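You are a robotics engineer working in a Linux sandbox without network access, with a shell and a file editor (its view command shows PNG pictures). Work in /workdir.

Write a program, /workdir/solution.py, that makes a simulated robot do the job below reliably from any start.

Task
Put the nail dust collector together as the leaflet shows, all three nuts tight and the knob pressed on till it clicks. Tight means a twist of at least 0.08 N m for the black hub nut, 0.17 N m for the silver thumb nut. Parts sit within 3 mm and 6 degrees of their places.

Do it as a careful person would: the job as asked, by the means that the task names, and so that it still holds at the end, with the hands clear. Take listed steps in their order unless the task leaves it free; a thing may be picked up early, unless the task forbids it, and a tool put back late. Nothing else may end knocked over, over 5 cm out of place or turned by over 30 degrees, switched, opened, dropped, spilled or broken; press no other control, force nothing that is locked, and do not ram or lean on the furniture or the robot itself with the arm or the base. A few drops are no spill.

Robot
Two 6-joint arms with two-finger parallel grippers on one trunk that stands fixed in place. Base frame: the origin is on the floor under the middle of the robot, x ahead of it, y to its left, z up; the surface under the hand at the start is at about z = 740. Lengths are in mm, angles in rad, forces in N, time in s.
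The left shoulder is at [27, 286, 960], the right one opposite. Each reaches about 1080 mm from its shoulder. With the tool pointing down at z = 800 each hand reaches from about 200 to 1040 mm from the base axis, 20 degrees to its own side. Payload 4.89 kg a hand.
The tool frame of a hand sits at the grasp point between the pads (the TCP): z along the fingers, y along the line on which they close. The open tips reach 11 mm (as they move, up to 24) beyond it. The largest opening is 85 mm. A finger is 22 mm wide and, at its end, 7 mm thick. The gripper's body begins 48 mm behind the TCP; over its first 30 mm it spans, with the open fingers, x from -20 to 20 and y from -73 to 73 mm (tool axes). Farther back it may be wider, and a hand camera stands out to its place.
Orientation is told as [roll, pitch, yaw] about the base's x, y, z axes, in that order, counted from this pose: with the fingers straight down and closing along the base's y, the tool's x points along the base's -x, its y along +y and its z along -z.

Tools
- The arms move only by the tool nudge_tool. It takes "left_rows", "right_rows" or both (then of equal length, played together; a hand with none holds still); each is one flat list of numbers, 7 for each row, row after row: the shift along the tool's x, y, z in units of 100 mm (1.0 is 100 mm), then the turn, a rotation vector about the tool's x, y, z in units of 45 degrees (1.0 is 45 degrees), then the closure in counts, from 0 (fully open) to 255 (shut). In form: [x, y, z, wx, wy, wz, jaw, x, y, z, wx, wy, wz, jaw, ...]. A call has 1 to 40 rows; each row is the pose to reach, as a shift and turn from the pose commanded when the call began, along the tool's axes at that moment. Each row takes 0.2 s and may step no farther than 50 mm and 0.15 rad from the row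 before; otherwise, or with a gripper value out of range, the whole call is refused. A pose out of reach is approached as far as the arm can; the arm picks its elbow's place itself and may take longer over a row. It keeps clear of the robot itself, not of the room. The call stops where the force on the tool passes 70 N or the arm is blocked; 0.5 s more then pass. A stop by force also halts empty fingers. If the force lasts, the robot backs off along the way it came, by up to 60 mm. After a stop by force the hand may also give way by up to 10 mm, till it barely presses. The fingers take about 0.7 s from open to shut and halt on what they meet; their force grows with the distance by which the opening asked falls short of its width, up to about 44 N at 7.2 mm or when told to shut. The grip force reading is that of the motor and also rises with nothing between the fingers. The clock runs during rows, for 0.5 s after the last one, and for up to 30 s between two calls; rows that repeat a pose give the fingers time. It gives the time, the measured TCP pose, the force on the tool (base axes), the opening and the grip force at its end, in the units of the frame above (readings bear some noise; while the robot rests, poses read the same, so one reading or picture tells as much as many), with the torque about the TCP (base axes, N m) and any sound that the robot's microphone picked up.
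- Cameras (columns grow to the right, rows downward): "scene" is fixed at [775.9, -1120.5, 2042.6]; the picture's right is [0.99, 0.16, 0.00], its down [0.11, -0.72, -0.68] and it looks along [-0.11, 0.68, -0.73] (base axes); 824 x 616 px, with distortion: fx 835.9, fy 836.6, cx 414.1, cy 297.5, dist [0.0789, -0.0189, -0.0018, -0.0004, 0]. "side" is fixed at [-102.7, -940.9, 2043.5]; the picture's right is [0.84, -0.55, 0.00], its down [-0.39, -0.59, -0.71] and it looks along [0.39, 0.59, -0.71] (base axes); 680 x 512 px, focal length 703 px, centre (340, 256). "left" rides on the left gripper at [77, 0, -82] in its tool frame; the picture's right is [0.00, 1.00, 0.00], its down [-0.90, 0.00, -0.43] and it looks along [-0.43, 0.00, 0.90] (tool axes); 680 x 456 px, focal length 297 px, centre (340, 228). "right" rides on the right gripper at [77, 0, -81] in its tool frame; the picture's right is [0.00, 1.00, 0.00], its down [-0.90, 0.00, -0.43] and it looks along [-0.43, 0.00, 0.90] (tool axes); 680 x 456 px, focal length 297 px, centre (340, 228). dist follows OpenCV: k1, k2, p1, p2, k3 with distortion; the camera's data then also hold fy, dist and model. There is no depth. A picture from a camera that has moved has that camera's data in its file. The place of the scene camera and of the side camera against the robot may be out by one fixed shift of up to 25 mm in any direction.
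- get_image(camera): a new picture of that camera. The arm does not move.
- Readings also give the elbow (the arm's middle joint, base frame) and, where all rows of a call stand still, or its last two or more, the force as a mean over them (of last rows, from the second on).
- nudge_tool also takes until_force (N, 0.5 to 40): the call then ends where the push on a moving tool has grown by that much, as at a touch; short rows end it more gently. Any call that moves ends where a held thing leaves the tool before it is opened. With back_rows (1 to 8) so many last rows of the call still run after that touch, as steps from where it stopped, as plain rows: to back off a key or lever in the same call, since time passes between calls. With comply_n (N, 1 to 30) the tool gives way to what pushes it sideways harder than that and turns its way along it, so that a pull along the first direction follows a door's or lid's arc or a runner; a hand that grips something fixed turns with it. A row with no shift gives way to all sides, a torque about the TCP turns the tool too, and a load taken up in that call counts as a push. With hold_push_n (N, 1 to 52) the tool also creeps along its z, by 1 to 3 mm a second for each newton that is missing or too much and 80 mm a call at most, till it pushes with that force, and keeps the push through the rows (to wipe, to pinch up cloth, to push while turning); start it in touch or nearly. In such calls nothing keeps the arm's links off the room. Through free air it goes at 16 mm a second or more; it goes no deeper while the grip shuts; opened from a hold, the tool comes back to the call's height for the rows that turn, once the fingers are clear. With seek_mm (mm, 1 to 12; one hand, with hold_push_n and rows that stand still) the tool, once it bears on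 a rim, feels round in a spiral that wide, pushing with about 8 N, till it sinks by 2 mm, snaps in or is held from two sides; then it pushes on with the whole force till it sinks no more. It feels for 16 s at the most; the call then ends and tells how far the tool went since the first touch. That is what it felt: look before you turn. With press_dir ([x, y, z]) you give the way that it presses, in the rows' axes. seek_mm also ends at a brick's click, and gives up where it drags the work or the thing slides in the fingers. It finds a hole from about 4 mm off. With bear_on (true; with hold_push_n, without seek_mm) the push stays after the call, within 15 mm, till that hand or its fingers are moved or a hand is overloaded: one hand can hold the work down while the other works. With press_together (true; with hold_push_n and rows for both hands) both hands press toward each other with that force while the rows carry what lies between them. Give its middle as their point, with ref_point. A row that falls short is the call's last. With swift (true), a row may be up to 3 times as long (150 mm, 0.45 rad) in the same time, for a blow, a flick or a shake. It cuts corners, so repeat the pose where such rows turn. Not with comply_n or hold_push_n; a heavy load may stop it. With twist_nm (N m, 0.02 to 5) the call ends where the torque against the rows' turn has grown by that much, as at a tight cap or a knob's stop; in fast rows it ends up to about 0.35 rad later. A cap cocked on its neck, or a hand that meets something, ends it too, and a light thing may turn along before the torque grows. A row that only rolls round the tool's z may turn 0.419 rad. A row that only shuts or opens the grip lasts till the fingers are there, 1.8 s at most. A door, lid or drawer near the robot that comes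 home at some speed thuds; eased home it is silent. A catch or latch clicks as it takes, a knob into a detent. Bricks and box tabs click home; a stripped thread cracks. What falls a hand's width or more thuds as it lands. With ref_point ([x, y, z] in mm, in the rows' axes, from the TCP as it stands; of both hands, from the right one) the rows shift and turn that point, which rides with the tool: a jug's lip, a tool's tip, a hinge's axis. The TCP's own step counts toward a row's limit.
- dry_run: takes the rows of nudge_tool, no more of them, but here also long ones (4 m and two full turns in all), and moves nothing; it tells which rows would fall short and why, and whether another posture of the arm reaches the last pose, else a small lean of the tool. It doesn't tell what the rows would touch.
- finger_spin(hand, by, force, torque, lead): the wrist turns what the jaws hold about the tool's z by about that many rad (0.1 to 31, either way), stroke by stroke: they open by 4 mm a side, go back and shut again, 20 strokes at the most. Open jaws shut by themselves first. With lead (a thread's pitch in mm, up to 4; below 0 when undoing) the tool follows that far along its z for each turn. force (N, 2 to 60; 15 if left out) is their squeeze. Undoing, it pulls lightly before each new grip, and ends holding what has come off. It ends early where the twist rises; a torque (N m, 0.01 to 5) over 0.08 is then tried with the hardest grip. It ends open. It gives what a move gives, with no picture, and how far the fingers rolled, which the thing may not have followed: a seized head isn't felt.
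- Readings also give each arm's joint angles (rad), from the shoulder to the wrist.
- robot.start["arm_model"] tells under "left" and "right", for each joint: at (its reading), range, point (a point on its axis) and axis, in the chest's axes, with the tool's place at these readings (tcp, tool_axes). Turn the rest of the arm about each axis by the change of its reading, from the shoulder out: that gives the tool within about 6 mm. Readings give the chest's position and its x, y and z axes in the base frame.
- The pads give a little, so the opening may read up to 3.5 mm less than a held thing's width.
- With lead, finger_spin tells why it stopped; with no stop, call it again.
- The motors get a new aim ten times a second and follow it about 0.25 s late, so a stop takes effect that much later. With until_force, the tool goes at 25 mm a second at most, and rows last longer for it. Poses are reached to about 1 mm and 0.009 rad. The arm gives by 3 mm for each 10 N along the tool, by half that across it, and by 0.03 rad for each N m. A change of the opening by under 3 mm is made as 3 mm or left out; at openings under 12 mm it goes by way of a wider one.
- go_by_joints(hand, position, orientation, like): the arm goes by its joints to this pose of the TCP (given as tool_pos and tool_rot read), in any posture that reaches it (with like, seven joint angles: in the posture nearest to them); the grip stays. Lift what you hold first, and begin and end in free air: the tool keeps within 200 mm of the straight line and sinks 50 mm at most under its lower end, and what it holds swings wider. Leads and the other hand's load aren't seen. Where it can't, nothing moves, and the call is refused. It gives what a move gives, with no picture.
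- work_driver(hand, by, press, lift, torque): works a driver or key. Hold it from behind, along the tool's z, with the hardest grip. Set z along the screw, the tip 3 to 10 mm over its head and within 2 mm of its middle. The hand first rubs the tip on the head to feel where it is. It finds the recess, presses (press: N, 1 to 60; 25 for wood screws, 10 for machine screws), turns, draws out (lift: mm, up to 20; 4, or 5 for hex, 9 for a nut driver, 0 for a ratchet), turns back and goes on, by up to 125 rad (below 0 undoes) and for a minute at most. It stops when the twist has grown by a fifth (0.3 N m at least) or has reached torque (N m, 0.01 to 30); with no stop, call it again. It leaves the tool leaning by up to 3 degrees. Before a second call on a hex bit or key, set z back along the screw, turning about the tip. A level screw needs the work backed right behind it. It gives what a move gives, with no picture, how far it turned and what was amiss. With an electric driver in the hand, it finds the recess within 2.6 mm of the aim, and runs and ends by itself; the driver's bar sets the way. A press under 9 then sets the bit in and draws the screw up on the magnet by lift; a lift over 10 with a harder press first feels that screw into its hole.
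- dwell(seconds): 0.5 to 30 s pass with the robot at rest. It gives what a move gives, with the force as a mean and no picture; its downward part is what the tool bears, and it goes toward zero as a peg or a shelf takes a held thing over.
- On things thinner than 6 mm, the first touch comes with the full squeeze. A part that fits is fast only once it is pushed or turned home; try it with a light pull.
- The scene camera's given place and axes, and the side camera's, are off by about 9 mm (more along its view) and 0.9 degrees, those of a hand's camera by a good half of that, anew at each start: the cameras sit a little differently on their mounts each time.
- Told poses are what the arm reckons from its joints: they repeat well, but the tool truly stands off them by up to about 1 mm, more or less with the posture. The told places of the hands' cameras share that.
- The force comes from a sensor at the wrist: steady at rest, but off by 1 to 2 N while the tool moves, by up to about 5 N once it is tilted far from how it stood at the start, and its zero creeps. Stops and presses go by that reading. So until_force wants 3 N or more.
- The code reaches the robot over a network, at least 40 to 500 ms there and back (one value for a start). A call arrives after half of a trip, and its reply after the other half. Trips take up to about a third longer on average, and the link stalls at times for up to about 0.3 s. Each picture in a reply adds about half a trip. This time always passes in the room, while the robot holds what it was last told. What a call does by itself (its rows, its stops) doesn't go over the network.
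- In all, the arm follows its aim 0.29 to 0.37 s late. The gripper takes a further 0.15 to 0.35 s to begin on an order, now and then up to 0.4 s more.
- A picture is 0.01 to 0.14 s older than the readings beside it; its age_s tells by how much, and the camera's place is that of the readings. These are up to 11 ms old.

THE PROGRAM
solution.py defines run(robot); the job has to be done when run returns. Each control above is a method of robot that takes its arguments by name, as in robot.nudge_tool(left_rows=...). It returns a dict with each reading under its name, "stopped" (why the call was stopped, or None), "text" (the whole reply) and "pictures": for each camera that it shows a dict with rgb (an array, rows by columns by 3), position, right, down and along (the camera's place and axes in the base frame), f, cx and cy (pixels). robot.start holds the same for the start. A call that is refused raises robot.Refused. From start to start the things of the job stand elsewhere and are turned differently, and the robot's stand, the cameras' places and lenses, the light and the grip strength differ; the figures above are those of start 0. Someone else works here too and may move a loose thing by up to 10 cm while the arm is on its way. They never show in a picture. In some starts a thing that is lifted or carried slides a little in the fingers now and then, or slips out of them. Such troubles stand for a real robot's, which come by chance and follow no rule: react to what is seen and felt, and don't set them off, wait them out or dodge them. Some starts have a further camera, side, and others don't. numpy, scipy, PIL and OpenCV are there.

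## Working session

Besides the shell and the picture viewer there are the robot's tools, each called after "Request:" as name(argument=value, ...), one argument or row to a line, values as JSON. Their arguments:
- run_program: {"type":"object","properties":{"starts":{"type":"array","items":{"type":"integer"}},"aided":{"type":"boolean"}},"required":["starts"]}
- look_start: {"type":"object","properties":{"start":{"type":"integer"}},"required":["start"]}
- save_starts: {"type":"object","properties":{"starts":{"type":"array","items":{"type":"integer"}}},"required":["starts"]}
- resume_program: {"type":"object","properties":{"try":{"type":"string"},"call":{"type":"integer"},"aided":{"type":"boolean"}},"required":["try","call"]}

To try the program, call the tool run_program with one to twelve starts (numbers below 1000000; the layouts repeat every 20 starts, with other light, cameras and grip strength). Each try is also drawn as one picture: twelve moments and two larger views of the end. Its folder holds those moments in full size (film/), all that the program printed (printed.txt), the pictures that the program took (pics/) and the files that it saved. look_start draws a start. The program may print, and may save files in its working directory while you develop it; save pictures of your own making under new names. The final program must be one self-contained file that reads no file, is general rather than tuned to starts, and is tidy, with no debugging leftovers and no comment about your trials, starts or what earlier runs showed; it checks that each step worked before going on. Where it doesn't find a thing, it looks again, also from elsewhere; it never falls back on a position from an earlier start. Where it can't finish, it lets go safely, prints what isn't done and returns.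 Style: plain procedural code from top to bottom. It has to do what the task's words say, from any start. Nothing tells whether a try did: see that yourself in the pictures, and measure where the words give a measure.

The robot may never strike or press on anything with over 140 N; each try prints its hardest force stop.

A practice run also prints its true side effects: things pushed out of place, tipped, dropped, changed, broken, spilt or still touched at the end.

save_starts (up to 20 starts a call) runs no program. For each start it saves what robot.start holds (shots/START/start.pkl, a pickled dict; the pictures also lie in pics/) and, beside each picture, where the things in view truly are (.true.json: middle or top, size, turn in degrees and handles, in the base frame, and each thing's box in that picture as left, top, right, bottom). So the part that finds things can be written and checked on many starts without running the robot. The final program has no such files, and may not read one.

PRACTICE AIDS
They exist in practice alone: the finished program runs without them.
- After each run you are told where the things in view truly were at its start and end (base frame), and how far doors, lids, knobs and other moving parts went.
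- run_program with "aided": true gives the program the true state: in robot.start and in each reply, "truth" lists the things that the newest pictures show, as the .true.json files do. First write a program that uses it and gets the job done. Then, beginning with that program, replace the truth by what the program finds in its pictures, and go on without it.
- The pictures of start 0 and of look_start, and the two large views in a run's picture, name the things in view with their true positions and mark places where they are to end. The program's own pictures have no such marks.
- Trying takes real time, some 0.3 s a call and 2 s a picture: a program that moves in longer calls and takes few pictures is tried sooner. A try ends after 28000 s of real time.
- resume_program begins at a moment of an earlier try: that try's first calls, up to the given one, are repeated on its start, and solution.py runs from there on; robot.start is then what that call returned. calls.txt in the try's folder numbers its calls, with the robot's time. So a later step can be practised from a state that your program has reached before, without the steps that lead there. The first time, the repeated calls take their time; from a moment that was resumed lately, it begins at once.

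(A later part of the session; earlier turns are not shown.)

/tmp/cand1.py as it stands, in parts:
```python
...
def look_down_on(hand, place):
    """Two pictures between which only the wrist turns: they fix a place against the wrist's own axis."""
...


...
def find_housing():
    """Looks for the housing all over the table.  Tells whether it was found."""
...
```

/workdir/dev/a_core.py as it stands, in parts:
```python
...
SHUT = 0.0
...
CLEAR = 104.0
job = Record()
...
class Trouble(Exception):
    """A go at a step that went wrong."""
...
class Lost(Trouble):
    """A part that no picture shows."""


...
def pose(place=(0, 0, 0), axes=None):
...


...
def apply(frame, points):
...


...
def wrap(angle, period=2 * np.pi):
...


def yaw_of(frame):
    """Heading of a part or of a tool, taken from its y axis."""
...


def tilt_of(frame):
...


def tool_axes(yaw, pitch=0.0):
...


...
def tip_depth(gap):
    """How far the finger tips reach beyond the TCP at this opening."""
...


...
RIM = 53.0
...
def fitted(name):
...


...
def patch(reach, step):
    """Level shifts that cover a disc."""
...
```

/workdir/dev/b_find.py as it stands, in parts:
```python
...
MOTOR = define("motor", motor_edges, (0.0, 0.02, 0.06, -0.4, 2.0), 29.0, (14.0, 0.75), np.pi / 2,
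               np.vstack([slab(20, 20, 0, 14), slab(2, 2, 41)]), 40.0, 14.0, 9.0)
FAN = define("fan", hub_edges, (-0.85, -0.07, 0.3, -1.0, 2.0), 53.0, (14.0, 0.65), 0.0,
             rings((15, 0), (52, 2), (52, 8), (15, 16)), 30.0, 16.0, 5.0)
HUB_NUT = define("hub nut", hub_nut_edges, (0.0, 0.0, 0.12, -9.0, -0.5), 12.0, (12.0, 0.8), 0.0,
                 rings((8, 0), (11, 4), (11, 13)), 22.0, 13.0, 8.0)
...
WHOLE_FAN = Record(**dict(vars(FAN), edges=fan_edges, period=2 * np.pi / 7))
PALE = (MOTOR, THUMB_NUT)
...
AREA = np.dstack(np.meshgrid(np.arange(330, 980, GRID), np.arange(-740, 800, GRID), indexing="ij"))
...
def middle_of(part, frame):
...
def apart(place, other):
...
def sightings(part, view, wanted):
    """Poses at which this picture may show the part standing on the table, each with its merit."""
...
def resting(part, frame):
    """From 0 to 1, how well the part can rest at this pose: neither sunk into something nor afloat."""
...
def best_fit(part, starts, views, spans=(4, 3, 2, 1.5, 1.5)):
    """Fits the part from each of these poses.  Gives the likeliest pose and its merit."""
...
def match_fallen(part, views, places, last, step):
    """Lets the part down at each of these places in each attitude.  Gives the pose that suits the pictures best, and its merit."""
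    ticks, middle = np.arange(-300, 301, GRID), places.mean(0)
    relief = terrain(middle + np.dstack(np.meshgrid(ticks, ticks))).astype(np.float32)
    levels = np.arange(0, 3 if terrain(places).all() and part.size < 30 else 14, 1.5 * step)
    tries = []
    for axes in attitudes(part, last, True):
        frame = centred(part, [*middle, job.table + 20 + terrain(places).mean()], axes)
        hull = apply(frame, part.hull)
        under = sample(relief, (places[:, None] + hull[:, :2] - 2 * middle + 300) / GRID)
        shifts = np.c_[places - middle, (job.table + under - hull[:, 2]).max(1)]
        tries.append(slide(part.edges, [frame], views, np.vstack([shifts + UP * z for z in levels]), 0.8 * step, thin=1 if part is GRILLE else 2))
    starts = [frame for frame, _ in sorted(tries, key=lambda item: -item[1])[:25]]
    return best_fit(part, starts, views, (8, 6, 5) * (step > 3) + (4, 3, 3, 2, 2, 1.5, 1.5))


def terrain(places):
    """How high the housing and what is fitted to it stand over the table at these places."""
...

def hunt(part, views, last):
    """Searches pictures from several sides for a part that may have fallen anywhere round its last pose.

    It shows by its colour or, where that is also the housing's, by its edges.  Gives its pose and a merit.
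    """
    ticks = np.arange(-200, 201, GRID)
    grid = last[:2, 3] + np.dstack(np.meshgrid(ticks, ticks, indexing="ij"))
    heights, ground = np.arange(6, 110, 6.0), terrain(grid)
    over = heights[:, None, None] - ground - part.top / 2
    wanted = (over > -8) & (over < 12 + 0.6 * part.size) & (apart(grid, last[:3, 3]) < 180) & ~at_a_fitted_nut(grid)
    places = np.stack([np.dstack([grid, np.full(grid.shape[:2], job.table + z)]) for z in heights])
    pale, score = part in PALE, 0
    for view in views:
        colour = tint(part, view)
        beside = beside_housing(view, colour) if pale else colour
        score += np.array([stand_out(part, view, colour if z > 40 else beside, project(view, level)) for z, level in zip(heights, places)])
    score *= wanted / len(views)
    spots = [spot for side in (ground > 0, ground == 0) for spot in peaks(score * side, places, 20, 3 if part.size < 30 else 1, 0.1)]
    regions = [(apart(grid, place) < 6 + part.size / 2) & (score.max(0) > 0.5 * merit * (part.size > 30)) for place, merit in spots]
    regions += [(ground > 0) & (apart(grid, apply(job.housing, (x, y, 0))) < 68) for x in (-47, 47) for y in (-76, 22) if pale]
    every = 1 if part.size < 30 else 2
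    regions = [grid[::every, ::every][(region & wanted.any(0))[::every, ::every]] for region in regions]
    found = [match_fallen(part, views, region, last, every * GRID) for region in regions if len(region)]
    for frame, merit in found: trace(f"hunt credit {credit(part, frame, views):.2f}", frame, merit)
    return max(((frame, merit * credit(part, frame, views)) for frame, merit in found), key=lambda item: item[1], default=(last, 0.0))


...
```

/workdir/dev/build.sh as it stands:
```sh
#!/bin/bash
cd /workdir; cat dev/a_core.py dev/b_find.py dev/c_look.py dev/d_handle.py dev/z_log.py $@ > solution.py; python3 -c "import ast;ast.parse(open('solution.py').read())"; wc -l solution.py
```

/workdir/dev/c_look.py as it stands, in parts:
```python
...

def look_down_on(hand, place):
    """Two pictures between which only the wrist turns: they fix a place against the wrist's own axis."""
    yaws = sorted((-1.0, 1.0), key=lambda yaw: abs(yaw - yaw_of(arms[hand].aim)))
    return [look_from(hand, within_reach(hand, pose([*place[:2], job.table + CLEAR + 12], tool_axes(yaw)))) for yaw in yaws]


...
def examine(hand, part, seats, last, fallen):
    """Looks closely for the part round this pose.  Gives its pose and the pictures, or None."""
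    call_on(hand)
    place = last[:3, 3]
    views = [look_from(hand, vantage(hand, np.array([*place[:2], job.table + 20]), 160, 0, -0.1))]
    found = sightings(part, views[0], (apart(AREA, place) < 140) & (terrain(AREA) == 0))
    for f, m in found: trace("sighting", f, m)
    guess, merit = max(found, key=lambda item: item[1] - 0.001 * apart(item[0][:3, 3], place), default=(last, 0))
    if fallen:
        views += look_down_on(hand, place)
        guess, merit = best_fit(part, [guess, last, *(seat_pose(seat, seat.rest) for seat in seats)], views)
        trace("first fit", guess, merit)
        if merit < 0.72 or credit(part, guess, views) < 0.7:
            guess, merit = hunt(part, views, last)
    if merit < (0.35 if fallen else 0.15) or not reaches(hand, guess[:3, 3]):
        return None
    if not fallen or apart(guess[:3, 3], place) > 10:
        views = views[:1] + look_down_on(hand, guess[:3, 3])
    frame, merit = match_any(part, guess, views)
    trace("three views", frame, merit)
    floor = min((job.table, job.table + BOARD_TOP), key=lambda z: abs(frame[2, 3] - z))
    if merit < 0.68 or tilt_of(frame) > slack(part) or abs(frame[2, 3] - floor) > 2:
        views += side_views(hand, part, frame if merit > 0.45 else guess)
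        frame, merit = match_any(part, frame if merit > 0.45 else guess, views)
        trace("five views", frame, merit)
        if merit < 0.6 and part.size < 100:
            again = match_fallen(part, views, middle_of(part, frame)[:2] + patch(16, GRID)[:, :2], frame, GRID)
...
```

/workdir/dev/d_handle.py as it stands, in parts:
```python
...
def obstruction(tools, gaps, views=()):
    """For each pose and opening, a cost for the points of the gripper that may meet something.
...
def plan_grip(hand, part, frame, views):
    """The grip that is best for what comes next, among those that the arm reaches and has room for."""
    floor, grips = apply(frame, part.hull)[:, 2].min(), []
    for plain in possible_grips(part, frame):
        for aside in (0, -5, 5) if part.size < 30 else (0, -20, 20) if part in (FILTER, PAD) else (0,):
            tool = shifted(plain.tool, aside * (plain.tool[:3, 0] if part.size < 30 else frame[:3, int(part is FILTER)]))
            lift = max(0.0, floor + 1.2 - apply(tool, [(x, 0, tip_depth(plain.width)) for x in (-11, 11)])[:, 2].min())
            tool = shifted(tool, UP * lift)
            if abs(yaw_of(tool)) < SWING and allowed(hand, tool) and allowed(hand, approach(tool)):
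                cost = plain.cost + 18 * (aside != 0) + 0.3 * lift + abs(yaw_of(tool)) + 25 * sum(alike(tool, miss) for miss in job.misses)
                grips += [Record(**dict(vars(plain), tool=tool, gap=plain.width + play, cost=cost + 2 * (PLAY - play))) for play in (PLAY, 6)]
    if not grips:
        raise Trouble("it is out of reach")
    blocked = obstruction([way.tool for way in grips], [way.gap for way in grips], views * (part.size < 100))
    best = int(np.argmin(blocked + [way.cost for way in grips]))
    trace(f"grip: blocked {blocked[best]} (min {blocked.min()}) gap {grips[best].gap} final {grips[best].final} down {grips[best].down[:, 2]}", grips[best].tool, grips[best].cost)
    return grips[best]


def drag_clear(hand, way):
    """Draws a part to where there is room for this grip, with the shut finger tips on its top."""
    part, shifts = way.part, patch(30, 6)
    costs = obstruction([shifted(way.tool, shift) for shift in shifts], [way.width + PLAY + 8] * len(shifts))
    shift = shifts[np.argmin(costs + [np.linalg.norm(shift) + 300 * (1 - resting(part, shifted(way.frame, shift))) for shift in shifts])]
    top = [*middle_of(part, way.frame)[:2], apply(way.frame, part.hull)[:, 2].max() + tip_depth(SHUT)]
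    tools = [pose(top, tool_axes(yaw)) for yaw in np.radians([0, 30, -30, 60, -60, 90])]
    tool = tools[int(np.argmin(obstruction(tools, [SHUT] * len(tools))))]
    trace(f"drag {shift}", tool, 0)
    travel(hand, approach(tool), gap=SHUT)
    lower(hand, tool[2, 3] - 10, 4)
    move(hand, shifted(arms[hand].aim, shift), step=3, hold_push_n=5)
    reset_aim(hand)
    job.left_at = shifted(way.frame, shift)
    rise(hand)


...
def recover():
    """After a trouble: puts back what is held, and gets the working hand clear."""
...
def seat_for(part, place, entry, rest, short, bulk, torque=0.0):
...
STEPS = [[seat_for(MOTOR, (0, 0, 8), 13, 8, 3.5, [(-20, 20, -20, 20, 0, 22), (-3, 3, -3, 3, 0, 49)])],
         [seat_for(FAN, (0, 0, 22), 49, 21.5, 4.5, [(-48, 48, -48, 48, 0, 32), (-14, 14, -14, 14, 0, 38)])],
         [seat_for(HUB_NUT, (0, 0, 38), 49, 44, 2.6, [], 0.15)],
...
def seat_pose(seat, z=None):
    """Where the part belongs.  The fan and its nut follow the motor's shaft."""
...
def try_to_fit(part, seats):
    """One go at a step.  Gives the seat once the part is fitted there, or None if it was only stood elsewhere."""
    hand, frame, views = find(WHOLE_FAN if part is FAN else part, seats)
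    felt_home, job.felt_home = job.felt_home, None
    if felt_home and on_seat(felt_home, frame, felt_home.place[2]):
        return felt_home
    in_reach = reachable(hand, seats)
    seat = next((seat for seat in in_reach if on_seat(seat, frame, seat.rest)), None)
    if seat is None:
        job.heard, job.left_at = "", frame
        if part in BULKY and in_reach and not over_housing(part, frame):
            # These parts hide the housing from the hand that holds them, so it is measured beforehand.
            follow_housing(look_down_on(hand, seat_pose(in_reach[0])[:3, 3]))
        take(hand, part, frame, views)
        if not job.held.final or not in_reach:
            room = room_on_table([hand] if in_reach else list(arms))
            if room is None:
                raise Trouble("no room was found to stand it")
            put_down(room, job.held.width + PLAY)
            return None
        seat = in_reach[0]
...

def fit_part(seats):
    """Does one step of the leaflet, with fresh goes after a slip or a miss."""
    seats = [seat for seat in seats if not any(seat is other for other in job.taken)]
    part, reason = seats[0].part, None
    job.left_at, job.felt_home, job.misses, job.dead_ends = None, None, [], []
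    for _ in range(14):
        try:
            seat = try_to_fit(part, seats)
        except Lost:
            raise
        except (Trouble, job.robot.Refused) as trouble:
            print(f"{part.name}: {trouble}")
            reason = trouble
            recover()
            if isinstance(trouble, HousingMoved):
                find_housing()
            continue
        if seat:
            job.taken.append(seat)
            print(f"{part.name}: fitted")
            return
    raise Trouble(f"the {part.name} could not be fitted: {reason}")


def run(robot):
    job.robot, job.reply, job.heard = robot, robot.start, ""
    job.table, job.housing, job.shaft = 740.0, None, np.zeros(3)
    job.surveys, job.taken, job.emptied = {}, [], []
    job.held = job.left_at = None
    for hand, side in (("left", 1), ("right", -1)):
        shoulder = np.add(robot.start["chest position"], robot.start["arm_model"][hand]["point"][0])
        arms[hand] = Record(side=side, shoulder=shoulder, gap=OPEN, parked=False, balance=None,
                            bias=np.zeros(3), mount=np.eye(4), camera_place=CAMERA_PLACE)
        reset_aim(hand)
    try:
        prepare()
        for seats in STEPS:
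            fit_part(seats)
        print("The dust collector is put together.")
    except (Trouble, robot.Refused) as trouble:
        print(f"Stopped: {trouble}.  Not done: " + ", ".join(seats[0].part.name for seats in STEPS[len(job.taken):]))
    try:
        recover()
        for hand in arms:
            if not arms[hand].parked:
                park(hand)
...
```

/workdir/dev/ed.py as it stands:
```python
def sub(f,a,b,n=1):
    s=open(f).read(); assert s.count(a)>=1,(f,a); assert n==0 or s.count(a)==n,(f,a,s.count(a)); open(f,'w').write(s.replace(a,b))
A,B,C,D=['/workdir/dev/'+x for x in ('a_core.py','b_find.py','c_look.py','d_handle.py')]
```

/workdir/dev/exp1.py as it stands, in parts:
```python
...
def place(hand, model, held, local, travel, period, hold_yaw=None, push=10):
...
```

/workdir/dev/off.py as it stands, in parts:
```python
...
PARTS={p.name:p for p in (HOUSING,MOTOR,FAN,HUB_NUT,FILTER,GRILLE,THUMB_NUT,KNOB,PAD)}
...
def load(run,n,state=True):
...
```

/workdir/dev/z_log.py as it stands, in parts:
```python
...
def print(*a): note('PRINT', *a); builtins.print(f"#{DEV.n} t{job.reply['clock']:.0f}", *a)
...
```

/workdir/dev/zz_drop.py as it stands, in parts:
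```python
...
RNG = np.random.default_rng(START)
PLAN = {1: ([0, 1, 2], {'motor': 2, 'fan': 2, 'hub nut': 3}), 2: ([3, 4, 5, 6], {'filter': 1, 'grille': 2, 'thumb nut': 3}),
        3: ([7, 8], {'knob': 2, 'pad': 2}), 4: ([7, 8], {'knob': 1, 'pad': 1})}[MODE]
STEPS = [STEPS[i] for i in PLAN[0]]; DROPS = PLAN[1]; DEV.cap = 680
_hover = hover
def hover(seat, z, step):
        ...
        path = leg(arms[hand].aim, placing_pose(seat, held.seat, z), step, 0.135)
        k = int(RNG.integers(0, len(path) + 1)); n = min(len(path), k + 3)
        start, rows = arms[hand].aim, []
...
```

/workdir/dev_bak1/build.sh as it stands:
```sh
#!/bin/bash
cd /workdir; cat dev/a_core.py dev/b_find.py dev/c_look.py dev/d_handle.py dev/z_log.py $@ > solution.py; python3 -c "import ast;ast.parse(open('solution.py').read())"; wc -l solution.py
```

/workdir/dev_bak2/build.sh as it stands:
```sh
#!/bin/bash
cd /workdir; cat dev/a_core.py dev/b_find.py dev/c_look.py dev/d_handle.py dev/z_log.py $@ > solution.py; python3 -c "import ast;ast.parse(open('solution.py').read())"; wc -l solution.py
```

View /workdir/dev/m1.png

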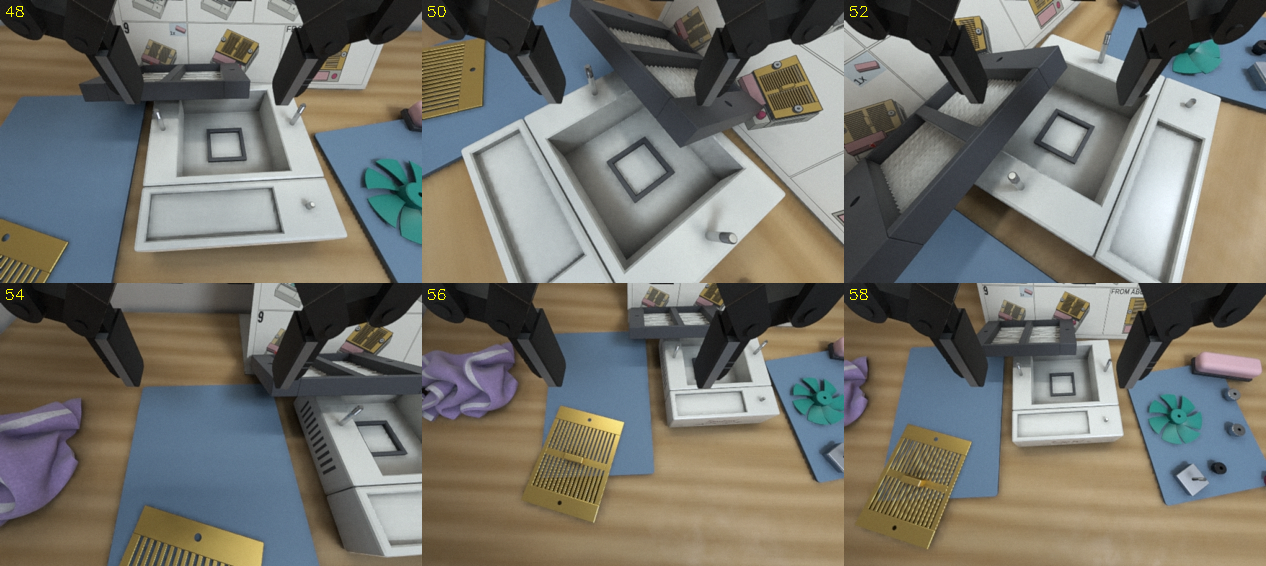

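```bash
cd /workdir && python3 - <<'EOF'
import pickle,re
C=pickle.load(open('dev/cases.pkl','rb'))
for i,c in enumerate(C):
    r=c['run'].split('/')[-1]
    if int(r.split('start')[1])<1000: print(i,c['part'],r,c['centre'],c['tilt'],c['last'][:3,3].round())
EOF
grep -h "slipped" runs/01[0-5]_start[0-9]*/printed.txt | sed 's/^#[0-9]* t[0-9]* //' | sort | uniq -c | head -20; for f in runs/0{0[5-9],1[0-5]}_start*/printed.txt; do s=${f#*start}; s=${s%/*}; [ $s -lt 1000 ] && echo $s $(grep -c slipped $f); done | awk '{n++; t+=$2; k+=($2>0)} END{print n,"natural tries",t,"slips",k,"tries with slips"}'
```

```text
41 grille 010_start44 [634. 409. 757.] 0 [634. 409. 835.]
42 grille 010_start44 [637. 411. 757.] 0 [637. 411. 749.]
43 knob 010_start44 [581.  28. 748.] 180 [620.  63. 845.]
44 motor 010_start51 [623.  31. 774.] 0 [626.  37. 846.]
45 motor 010_start51 [623.  30. 774.] 0 [623.  31. 845.]
46 motor 011_start62 [646.  79. 768.] 0 [645.  80. 806.]
47 fan 011_start66 [ 733. -247.  756.] 0 [ 734. -247.  764.]
48 motor 011_start85 [636.  88. 768.] 0 [635.  88. 765.]
49 filter 012_start102 [700. 174. 808.] 7 [671. 126. 847.]
50 fan 012_start107 [693. -49. 756.] 0 [691. -49. 839.]
51 grille 012_start107 [608. 380. 757.] 0 [644. 332. 845.]
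52 grille 012_start112 [672. 342. 757.] 0 [671. 341. 844.]
53 grille 012_start112 [672. 342. 757.] 0 [671. 342. 748.]
     11 fan: it slipped out of the fingers
      7 filter: it slipped out of the fingers
     12 grille: it slipped out of the fingers
      6 hub nut: it slipped out of the fingers
      8 knob: it slipped out of the fingers
     16 motor: it slipped out of the fingers
      7 pad: it slipped out of the fingers
     13 thumb nut: it slipped out of the fingers
75 natural tries 25 slips 14 tries with slips
```

```bash
cd /workdir && bash dev/k.sh 013_start2020 212 400 130 | grep -v "credit" | head -60; echo ----; bash dev/k.sh 013_start2035 243 400 130 | grep -v credit | head -40; python3 dev/v.py 013_start2020 220 222 224 -z 0.62; cp dev/m1.png dev/m2.png;  python3 dev/v.py 013_start2035 249 251 253 -z 0.62; python3 - <<'EOF'
import cv2,numpy as np
a=cv2.imread('/workdir/dev/m2.png');b=cv2.imread('/workdir/dev/m1.png'); cv2.imwrite('/workdir/dev/m1.png',np.vstack([a,b]))
EOF
```

```text
213 DROP 7 of 10
 #214 t481.8 r 10r p[680.2 -33.7 873.9] y0 e[-0.4 0.4 -0.5] F[-0.4,-0.2,-0.1] Mz0.02 g35.6/0.1 heard: thud
215 PRINT thumb nut: it slipped out of the fingers
#220 TRUE [670,-73,751] yaw 153 tilt 44 TRUE [699,-193,755] yaw -26 tilt 180
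224 first fit [671.07 -64.59 745.71] yaw 0.0 tilt 7.5 0.48
228 three views [699.09 -192.33 761.97] yaw 135.3 tilt 173.8 0.58
232 five views [698.99 -192.55 762.51] yaw 179.5 tilt 177.0 0.64
232 grip: blocked 10.5 (min 7.5) gap 37.6 final False in-hand pitch 2.62 [690.05 -193.67 774.82] yaw 7.1 tilt 153.1 20.32
#236 TRUE [670,-73,751] yaw 152 tilt 44 TRUE [699,-193,755] yaw -26 tilt 180
236 taken [-2.19 -0. 14.9] seen [-2.12 -0.24 15.38] [-2.12 -0.24 15.38] yaw 179.8 tilt 31.6 0.20
 #241 t550.5 r 24r until_force=4 p[700.8 -371.8 763.6] y-0 e[0.5 0.2 10.5] F[-2.1,0.4,-1.7] Mz0.08 g24.8/44.5 stopped in row 24 : 
#246 TRUE [670,-73,751] yaw 152 tilt 44 TRUE [682,-374,753] yaw -91 tilt 90
250 first fit [688.7 -373.61 752.47] yaw 177.6 tilt 87.2 0.78
250 three views [688.61 -373.79 752.62] yaw 177.5 tilt 86.9 0.83
254 five views [688.79 -373.74 752.52] yaw 177.9 tilt 87.2 0.82
254 grip: blocked 0.0 (min 0.0) gap 37.6 final False in-hand pitch 1.05 [670.81 -373.09 769.74] yaw -2.1 tilt 153.1 1.31
258 taken [-8.16 0. 23.42] seen [-8.59 0.11 23.36] [-8.59 0.11 23.36] yaw -179.7 tilt 120.8 0.20
 #263 t598.1 r 25r until_force=4 p[681.7 -372.1 762.6] y0 e[0.1 -0.1 12.4] F[-1.1,0.1,-0.2] Mz0.02 g24.8/44.5 stopped in row 25 : 
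#268 TRUE [670,-73,751] yaw 152 tilt 44 TRUE [667,-372,747] yaw -148 tilt 0
272 first fit [667.21 -372.04 739.62] yaw 0.0 tilt 2.6 0.74
272 three views [667. -370.96 739.82] yaw 1.2 tilt 4.9 0.75
272 grip: blocked 0.0 (min 0.0) gap 37.6 final True in-hand pitch 0.00 [667.68 -371.61 768.58] yaw 1.2 tilt 180.0 0.02
276 taken [-0.17 0. 28.11] seen [-0.63 0.1 28.04] [-0.63 0.1 28.04] yaw 0.0 tilt 179.1 0.20
278 DROP 12 of 14
280 PRINT thumb nut: it slipped out of the fingers
#285 TRUE [663,-71,750] yaw 143 tilt 41 TRUE [780,-72,753] yaw 1 tilt 90
289 first fit [779.49 -67.14 746.89] yaw 0.0 tilt 2.0 0.45
293 three views [780.92 -78.02 752.54] yaw -178.7 tilt 85.5 0.67
297 five views [781.02 -78.4 752.78] yaw -125.2 tilt 88.5 0.70
297 grip: blocked 0.0 (min 0.0) gap 37.6 final False in-hand pitch 1.40 [780.5 -66.24 771.62] yaw -87.6 tilt 171.8 4.58
298 Traceback (most recent call last):
298 TimeoutError: dev time cap
298 
298 PRINT File "solution.py",line 1684,in send | if job.reply[clock] > DEV.cap: raise TimeoutError(dev time cap) | ^^^^^^^^^^^^^^^
298 PRINT real 1953 cpu 271
----
244 PRINT thumb nut: it slipped out of the fingers
#249 TRUE [707,-59,747] yaw -53 tilt 180 TRUE [-744,-1825,13] yaw 169 tilt 90
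253 first fit [704.26 -57.99 739.88] yaw -0.0 tilt 2.9 0.45
257 three views [837.79 -87.24 762.22] yaw 97.8 tilt 83.2 0.58
261 five views [845.52 -73.7 753.15] yaw 83.1 tilt 52.4 0.64
261 grip: blocked 70.5 (min 69.0) gap 37.6 final False in-hand pitch -1.22 [852.11 -74.4 778.36] yaw -6.1 tilt 162.4 31.16
 #263 t679.5 r 18r until_force=5 p[852.8 -74.8 823.5] y-6 e[0.7 -0.4 45.2] F[1.5,-1.1,0.5] Mz0.06 g36.9/0.2 stopped in row 12 : TO
263 PRINT thumb nut: the fingers met something on their way to it
264 Traceback (most recent call last):
264 <run_path>.Trouble: the fingers met something on their way to it
264 
264 During handling of the above exception,another exception occurred:
264 
264 Traceback (most recent call last):
264 TimeoutError: dev time cap
264 
264 PRINT File "solution.py",line 1684,in send | if job.reply[clock] > DEV.cap: raise TimeoutError(dev time cap) | ^^^^^^^^^^^^^^^
264 PRINT real 1912 cpu 262
```

View /workdir/dev/m1.png

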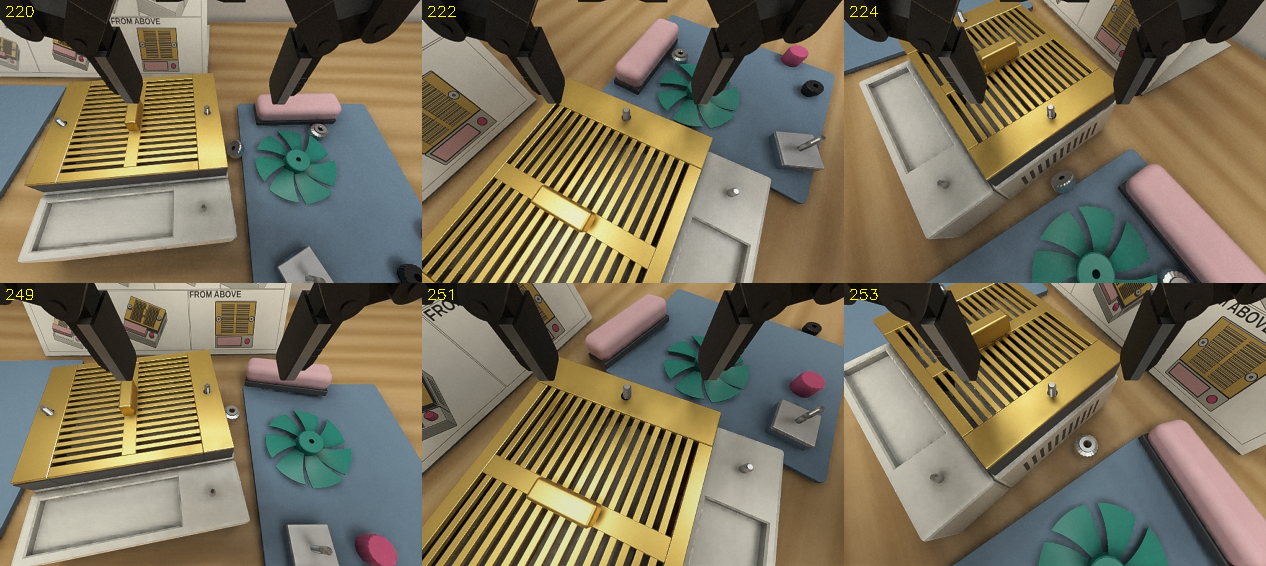

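```bash
cd /workdir && bash dev/k.sh 013_start1023 236 400 130 | grep -v "credit" | head -20; echo ----; bash dev/k.sh 013_start1032 303 400 130 | grep -v credit | head -20; python3 dev/v.py 013_start1023 243 245 247 -c 690 50 760 -r 130 -z 1.6; cp dev/m1.png dev/m2.png;  python3 dev/v.py 013_start1032 310 312 314 -c 680 30 765 -r 130 -z 1.6; python3 - <<'EOF'
import cv2,numpy as np
a=cv2.imread('/workdir/dev/m2.png');b=cv2.imread('/workdir/dev/m1.png'); cv2.imwrite('/workdir/dev/m1.png',np.vstack([a,b]))
EOF
```

```text
237 PRINT hub nut: it slipped out of the fingers
#243 TRUE [712,74,759] yaw 165 tilt 90
247 first fit [669.39 25.17 847.92] yaw 90.1 tilt 7.6 0.13
251 three views [734.31 185.28 759.53] yaw -93.5 tilt 87.8 0.31
255 five views [710.13 192.37 761.22] yaw 89.8 tilt 77.4 0.33
255 again [709.78 194.01 763.17] yaw 89.8 tilt 77.5 0.29
274 first fit [668.19 23.13 786.86] yaw 3.7 tilt 5.2 0.11
278 three views [749.39 -171.06 765.34] yaw 90.0 tilt 74.5 0.36
282 five views [774.77 -168.8 760.68] yaw 84.4 tilt 92.9 0.36
282 again [776.48 -165.72 753.68] yaw 86.2 tilt 92.0 0.44
312 first fit [667.9 21.32 786.27] yaw 4.2 tilt 11.2 0.13
316 three views [756.17 -170.11 759.97] yaw 89.8 tilt 72.7 0.39
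316 Traceback (most recent call last):
316 TimeoutError: dev time cap
316 
316 PRINT File "solution.py",line 1684,in send | if job.reply[clock] > DEV.cap: raise TimeoutError(dev time cap) | ^^^^^^^^^^^^^^^
316 PRINT real 1739 cpu 119
----
304 PRINT hub nut: it slipped out of the fingers
#310 TRUE [703,9,773] yaw -39 tilt 125
314 first fit [662.67 46.26 847.26] yaw -0.2 tilt 13.6 0.15
318 three views [694.48 8.74 780.65] yaw 22.4 tilt 65.4 0.49
322 five views [705.38 2.96 772.31] yaw -112.7 tilt 60.2 0.41
322 again [695.41 -0.14 784.62] yaw -11.8 tilt 136.9 0.37
332 Traceback (most recent call last):
332 TimeoutError: dev time cap
332 
332 PRINT File "solution.py",line 1684,in send | if job.reply[clock] > DEV.cap: raise TimeoutError(dev time cap) | ^^^^^^^^^^^^^^^
332 PRINT real 1837 cpu 122
```

View /workdir/dev/m1.png

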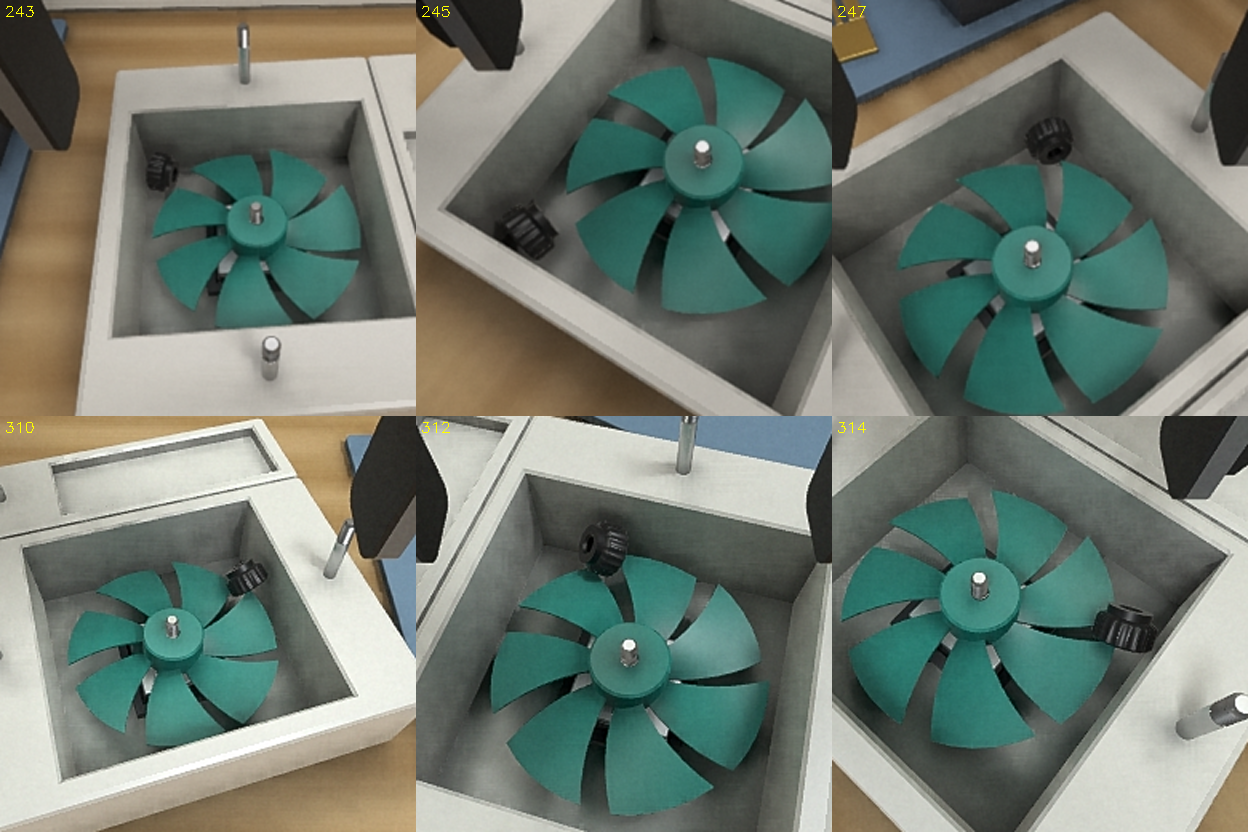

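```bash
cd /workdir && python3 - <<'EOF'
exec(open('/workdir/dev/ed.py').read())
sub(D,'''[(-48, 48, -48, 48, 0, 32), (-14, 14, -14, 14, 0, 38)])],''','''[(-x, x, -y, y, 0, z) for x, y, z in ((14, 14, 38), (37, 37, 24), (50, 20, 24), (20, 50, 24))])],''')
sub(B,'''3 if terrain(places).all() and part.size < 30 else 14''','''3 if terrain(places).all() and part in PALE else 14''')
sub(B,'''def hunt(part, views, last):
    """Searches pictures from several sides for a part that may have fallen anywhere round its last pose.
''','''def hunt(part, views, last, hint):
    """Searches pictures from several sides for a part that may have fallen anywhere round its last pose, or at a hinted place.
''')
sub(B,'''    regions += [(ground > 0) &''','''    regions += [apart(grid, hint) < 6 + part.size / 2] * (part.size < 30)
    regions += [(ground > 0) &''')
sub(C,'''hunt(part, views, last)''','''hunt(part, views, last, guess[:3, 3])''')
sub(C,'''def look_down_on(hand, place):''','''def look_down_on(hand, place, height=CLEAR + 12):''')
sub(C,'''pose([*place[:2], job.table + CLEAR + 12], tool_axes(yaw))''','''pose([*place[:2], job.table + height], tool_axes(yaw))''')
sub(C,'''        views += look_down_on(hand, place)
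''','''        views += look_down_on(hand, place, 200 if part.size > 100 else CLEAR + 12)
''')
sub(C,'''    if not fallen or apart(guess[:3, 3], place) > 10:
        views = views[:1] + look_down_on(hand, guess[:3, 3])
''','''    if not fallen or part.size > 100 or apart(guess[:3, 3], place) > 10:
        top = apply(guess, part.hull)[:, 2].max() - job.table
        views = views[:1] + look_down_on(hand, guess[:3, 3], max(CLEAR + 12, top + 20))
''')
EOF
cat > dev/t18.py <<'EOF'
exec(open('/workdir/dev/off.py').read())
C=pickle.load(open('/workdir/dev/cases.pkl','rb'))
a=sys.argv[1:]; verbose='-v' in a; a=[x for x in a if x!='-v']
if not verbose: trace=lambda *a:None
ids=eval(a[0]) if a else range(len(C))
def centre(part,T):
    h=part.hull; return apply(T,(0,0,(h[:,2].max()+h[:,2].min())/2))
for i in ids:
    c=C[i]; part=PARTS[c['part']]; part=WHOLE_FAN if part is FAN else part; V=[load(c['run'],n) for n in c['ns'][:3]]; job.misses=[]; t=time.time()
    last=c['last']; place=last[:3,3]
    found = sightings(part, V[0], (apart(AREA, place) < 140) & (terrain(AREA) == 0))
    guess, merit = max(found, key=lambda item: item[1] - 0.001 * apart(item[0][:3, 3], place), default=(last, 0))
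    guess, merit = best_fit(part, [guess, last], V)
    T,s=hunt(part,V,last,guess[:3,3]); e=np.linalg.norm(centre(part,T)-c['centre']); dt=np.degrees(tilt_of(T))-c['tilt']
    print('OK ' if e<4 and abs(dt)<10 else 'BAD',i,c['part'],c['centre'],c['tilt'],'=>',centre(part,T).round(),f"tilt {np.degrees(tilt_of(T)):.0f} merit {s:.2f} rest {resting(part,T):.2f} {time.time()-t:.0f}s",flush=True)
    pickle.dump(T,open(f'/tmp/case{i}.pkl','wb'))
EOF
(python3 dev/t18.py "[63,83,97]" -v > /tmp/a.txt 2>&1 & python3 dev/t18.py "[78,84,19]" -v > /tmp/b.txt 2>&1 & wait); cat /tmp/a.txt /tmp/b.txt
```

```text
hunt credit 1.00 [712.45  69.82 759.01] yaw 162.9 tilt 86.8 0.66
hunt credit 1.00 [712.52  69.84 758.97] yaw 173.4 tilt 85.9 0.67
hunt credit 1.00 [724.26 -16.91 783.19] yaw -18.8 tilt 88.3 0.33
hunt credit 0.97 [731.03 186.69 760.78] yaw 94.9 tilt 115.6 0.49
hunt credit 0.97 [715.72 184.77 754.65] yaw 89.9 tilt 60.6 0.38
hunt credit 0.97 [760.56 163.1  745.16] yaw -166.5 tilt 42.5 0.29
hunt credit 1.00 [665.58  32.4  799.53] yaw 132.0 tilt 125.0 0.13
OK  63 hub nut [712.  74. 759.] 90 => [714.  76. 759.] tilt 86 merit 0.67 rest 1.00 17s
hunt credit 0.78 [550.04 -47.56 810.81] yaw -93.8 tilt 115.7 0.32
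hunt credit 0.78 [597.85 -37.29 799.66] yaw -1.2 tilt 58.5 0.35
hunt credit 0.78 [605.95  41.5  815.51] yaw 101.0 tilt 93.1 0.40
hunt credit 0.80 [ 698.57 -193.95  762.33] yaw 180.0 tilt 177.0 0.73
hunt credit 0.68 [822.63  67.87 745.33] yaw 83.1 tilt 43.7 0.66
hunt credit 0.89 [844.5  -35.76 763.87] yaw -1.3 tilt 91.2 0.48
hunt credit 1.00 [670.18 -77.69 746.17] yaw 166.1 tilt 45.8 0.91
hunt credit 0.74 [577.88 108.81 797.07] yaw -166.1 tilt 46.7 0.52
hunt credit 0.78 [691.97  86.69 832.41] yaw 95.3 tilt 111.2 0.55
hunt credit 0.78 [665.88  -1.78 830.69] yaw 97.5 tilt 96.4 0.49
hunt credit 0.78 [691.26   3.27 834.56] yaw 95.4 tilt 111.8 0.56
OK  83 thumb nut [670. -73. 751.] 44 => [670. -73. 751.] tilt 46 merit 0.91 rest 1.00 35s
hunt credit 0.78 [577.41 -53.21 801.9 ] yaw -0.0 tilt 68.0 0.22
hunt credit 0.78 [604.24 -36.79 822.81] yaw 90.3 tilt 66.4 0.33
hunt credit 0.78 [610.04  23.61 811.92] yaw -90.3 tilt 75.0 0.34
hunt credit 0.83 [828.37 -87.11 749.66] yaw 109.8 tilt 40.1 0.64
hunt credit 0.80 [832.22 -91.97 746.16] yaw 109.9 tilt 40.0 0.59
hunt credit 0.74 [850.92 -55.64 769.48] yaw 84.1 tilt 122.6 0.59
hunt credit 1.00 [708.2  -59.38 753.55] yaw 134.2 tilt 174.9 0.74
hunt credit 0.74 [575.47 112.21 793.29] yaw -166.1 tilt 47.0 0.48
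hunt credit 0.78 [683.1   92.59 825.63] yaw 112.6 tilt 65.3 0.43
hunt credit 0.78 [661.42  -3.78 828.93] yaw 97.9 tilt 90.9 0.44
hunt credit 0.78 [696.43  10.67 833.41] yaw 95.2 tilt 107.3 0.47
OK  97 thumb nut [707. -59. 747.] 180 => [708. -59. 747.] tilt 175 merit 0.74 rest 1.00 33s
hunt credit 1.00 [702.08   2.51 773.66] yaw -138.9 tilt 51.4 0.47
hunt credit 1.00 [709.48   7.61 768.16] yaw -90.3 tilt 60.8 0.44
hunt credit 1.00 [632.96 -11.23 796.97] yaw 101.8 tilt 91.6 0.32
hunt credit 0.68 [794.31 111.11 792.89] yaw 84.4 tilt 127.7 0.11
hunt credit 0.65 [820.96 113.74 770.25] yaw 86.1 tilt 134.1 0.17
hunt credit 0.68 [812.85 143.17 769.56] yaw 107.9 tilt 134.0 0.14
hunt credit 1.00 [658.68  51.99 795.49] yaw 179.8 tilt 168.6 0.14
BAD 78 hub nut [703.   9. 773.] 125 => [698.   6. 778.] tilt 51 merit 0.47 rest 1.00 14s
hunt credit 0.78 [549.89 -47.71 810.91] yaw -93.8 tilt 115.5 0.29
hunt credit 0.78 [613.67 -23.36 824.75] yaw 98.3 tilt 93.7 0.32
hunt credit 0.78 [591.56  21.57 823.44] yaw 90.3 tilt 64.6 0.37
hunt credit 0.71 [821.39  59.06 746.64] yaw 83.1 tilt 43.8 0.65
hunt credit 0.89 [846.6  -18.52 756.62] yaw -16.6 tilt 83.1 0.52
hunt credit 1.00 [781.52 -78.85 752.56] yaw -179.0 tilt 86.6 0.67
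hunt credit 1.00 [781.38 -78.87 752.68] yaw -179.1 tilt 86.7 0.64
hunt credit 0.76 [577.56 107.49 798.61] yaw -166.1 tilt 46.6 0.50
hunt credit 0.78 [705.32  85.87 836.39] yaw 83.9 tilt 123.6 0.56
hunt credit 0.78 [671.38  -0.81 832.55] yaw 95.6 tilt 112.8 0.50
hunt credit 0.78 [705.89   2.71 834.49] yaw 95.2 tilt 114.5 0.50
BAD 84 thumb nut [663. -71. 750.] 41 => [781. -72. 753.] tilt 87 merit 0.67 rest 1.00 32s
hunt credit 0.78 [593.58 181.48 805.35] yaw -103.0 tilt 87.9 0.37
hunt credit 0.78 [576.01  87.93 830.07] yaw 20.1 tilt 86.8 0.61
hunt credit 0.78 [662.7  149.77 833.78] yaw 155.9 tilt 123.8 0.39
hunt credit 0.95 [598.88 -67.61 758.24] yaw 111.5 tilt 50.5 0.54
hunt credit 1.00 [587.02 -67.74 767.4 ] yaw 11.7 tilt 127.2 0.57
hunt credit 0.97 [599.64 -68.93 757.22] yaw 82.6 tilt 50.5 0.54
hunt credit 0.78 [583.76 107.42 843.83] yaw 156.0 tilt 124.7 0.39
hunt credit 0.78 [666.1  111.02 823.79] yaw 166.1 tilt 50.2 0.58
hunt credit 0.78 [670.31  56.91 825.31] yaw 157.6 tilt 61.8 0.52
hunt credit 0.78 [602.01 123.58 823.11] yaw 166.1 tilt 42.6 0.45
hunt credit 0.78 [600.36 120.4  822.94] yaw 166.1 tilt 43.8 0.48
BAD 19 thumb nut [579.  82. 830.] 90 => [587. -62. 763.] tilt 127 merit 0.57 rest 1.00 30s
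```

```bash
cd /workdir && python3 - <<'EOF'
exec(open('/workdir/dev/ed.py').read())
sub(A,'''    """A part that no picture shows."""''','''    """A part that no picture shows, or that the fingers cannot get at."""''')
sub(D,'''    top = [*middle_of(part, way.frame)[:2], apply(way.frame, part.hull)[:, 2].max() + tip_depth(SHUT)]
    tools = [pose(top, tool_axes(yaw)) for yaw in np.radians([0, 30, -30, 60, -60, 90])]
    tool = tools[int(np.argmin(obstruction(tools, [SHUT] * len(tools))))]
''','''    top = [*middle_of(part, way.frame)[:2], apply(way.frame, part.hull)[:, 2].max() + tip_depth(SHUT)]
    yaws = wrap(yaw_of(job.housing) + np.arange(4) * np.pi / 4, np.pi)
    tools = [pose(top + offset, tool_axes(yaw)) for yaw in yaws for offset in patch(9, 1.5)]
    tool = tools[int(np.argmin(obstruction(tools, [SHUT] * len(tools)) + [3 * apart(top, tool[:3, 3]) for tool in tools]))]
''')
sub(D,'''for aside in (0, -5, 5) if part.size < 30''','''for aside in (0, -5, 5, -8, 8) if part.size < 30''')
sub(D,'''cost = plain.cost + 18 * (aside != 0) + 0.3''','''cost = plain.cost + 16 * (aside != 0) + 0.4 * abs(aside) + 0.3''')
sub(D,'''        job.heard, job.left_at = "", frame
''','''        job.heard, job.left_at = "", frame
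        if job.misses and part is HUB_NUT and fitted("fan") and terrain(middle_of(part, frame)[:2]) and frame[2, 3] < job.table + RIM - 7:
            raise Lost("the hub nut lies in the well, beside the fan")
''')
s=open(D).read()
i=s.index('def fit_part'); j=s.index('def run(robot)')
s=s[:i]+'''def keep_trying(part, seats, last=None):
    """Has fresh goes after each slip or miss, till the part is fitted or, with no seats given, stands on the table."""
    job.left_at, job.felt_home, job.misses, job.dead_ends = last, None, [], []
    reason = "it would not stand upright"
    for _ in range(14):
        try:
            seat = try_to_fit(part, seats)
        except Lost:
            raise
        except (Trouble, job.robot.Refused) as trouble:
            print(f"{part.name}: {trouble}")
            reason = trouble
            recover()
            if isinstance(trouble, HousingMoved):
                find_housing()
            continue
        if seat:
            job.taken.append(seat)
            print(f"{part.name}: fitted")
        if seat or not seats:
            return job.left_at
    raise Trouble(f"the {part.name} could not be fitted: {reason}")


def clear_well():
    """Lifts the fan off, takes the hub nut out of the well, and puts the fan on again.  Gives the nut's pose."""
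    nut, seat = job.left_at, job.taken.pop()
    fan = keep_trying(FAN, [], seat_pose(seat))
    nut = keep_trying(HUB_NUT, [], nut)
    keep_trying(FAN, [seat], fan)
    return nut


def fit_part(seats):
    """Does one step of the leaflet."""
    seats = [seat for seat in seats if not any(seat is other for other in job.taken)]
    try:
        keep_trying(seats[0].part, seats)
    except Lost as trouble:
        if seats[0].part is not HUB_NUT or job.left_at is None:
            raise
        print(f"hub nut: {trouble}")
        keep_trying(HUB_NUT, seats, clear_well())


'''+s[j:]
open(D,'w').write(s)

# forced drops
Z='/workdir/dev/zz_drop.py'
sub(Z,'''4: ([7, 8], {'knob': 1, 'pad': 1})}[MODE]''','''4: ([7, 8], {'knob': 1, 'pad': 1}),
        5: ([0, 1, 2], {'hub nut': 1}), 6: ([1], {'fan': 3}), 7: ([3, 4], {'filter': 2, 'grille': 1}), 8: ([8], {'pad': 3})}[MODE]''')
sub(Z,'''DEV.cap = 680''','''DEV.cap = {5: 1000}.get(MODE, 680)
if MODE == 6: STEPS = [[seat_for(MOTOR, (0, 0, 8), 13, 8, 3.5, [(-20, 20, -20, 20, 0, 22), (-3, 3, -3, 3, 0, 49)])]] + STEPS''')
sub(Z,'''        k = int(RNG.integers(0, len(path) + 1)); n''','''        k = int(RNG.integers({5: len(path) - 1, 6: max(0, len(path) - 6), 7: max(0, len(path) - 6)}.get(MODE, 0), len(path) + 1 - (MODE in (6, 7)))); n''')
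EOF
bash dev/build.sh dev/zz_drop.py
```

```text
1867 solution.py
```

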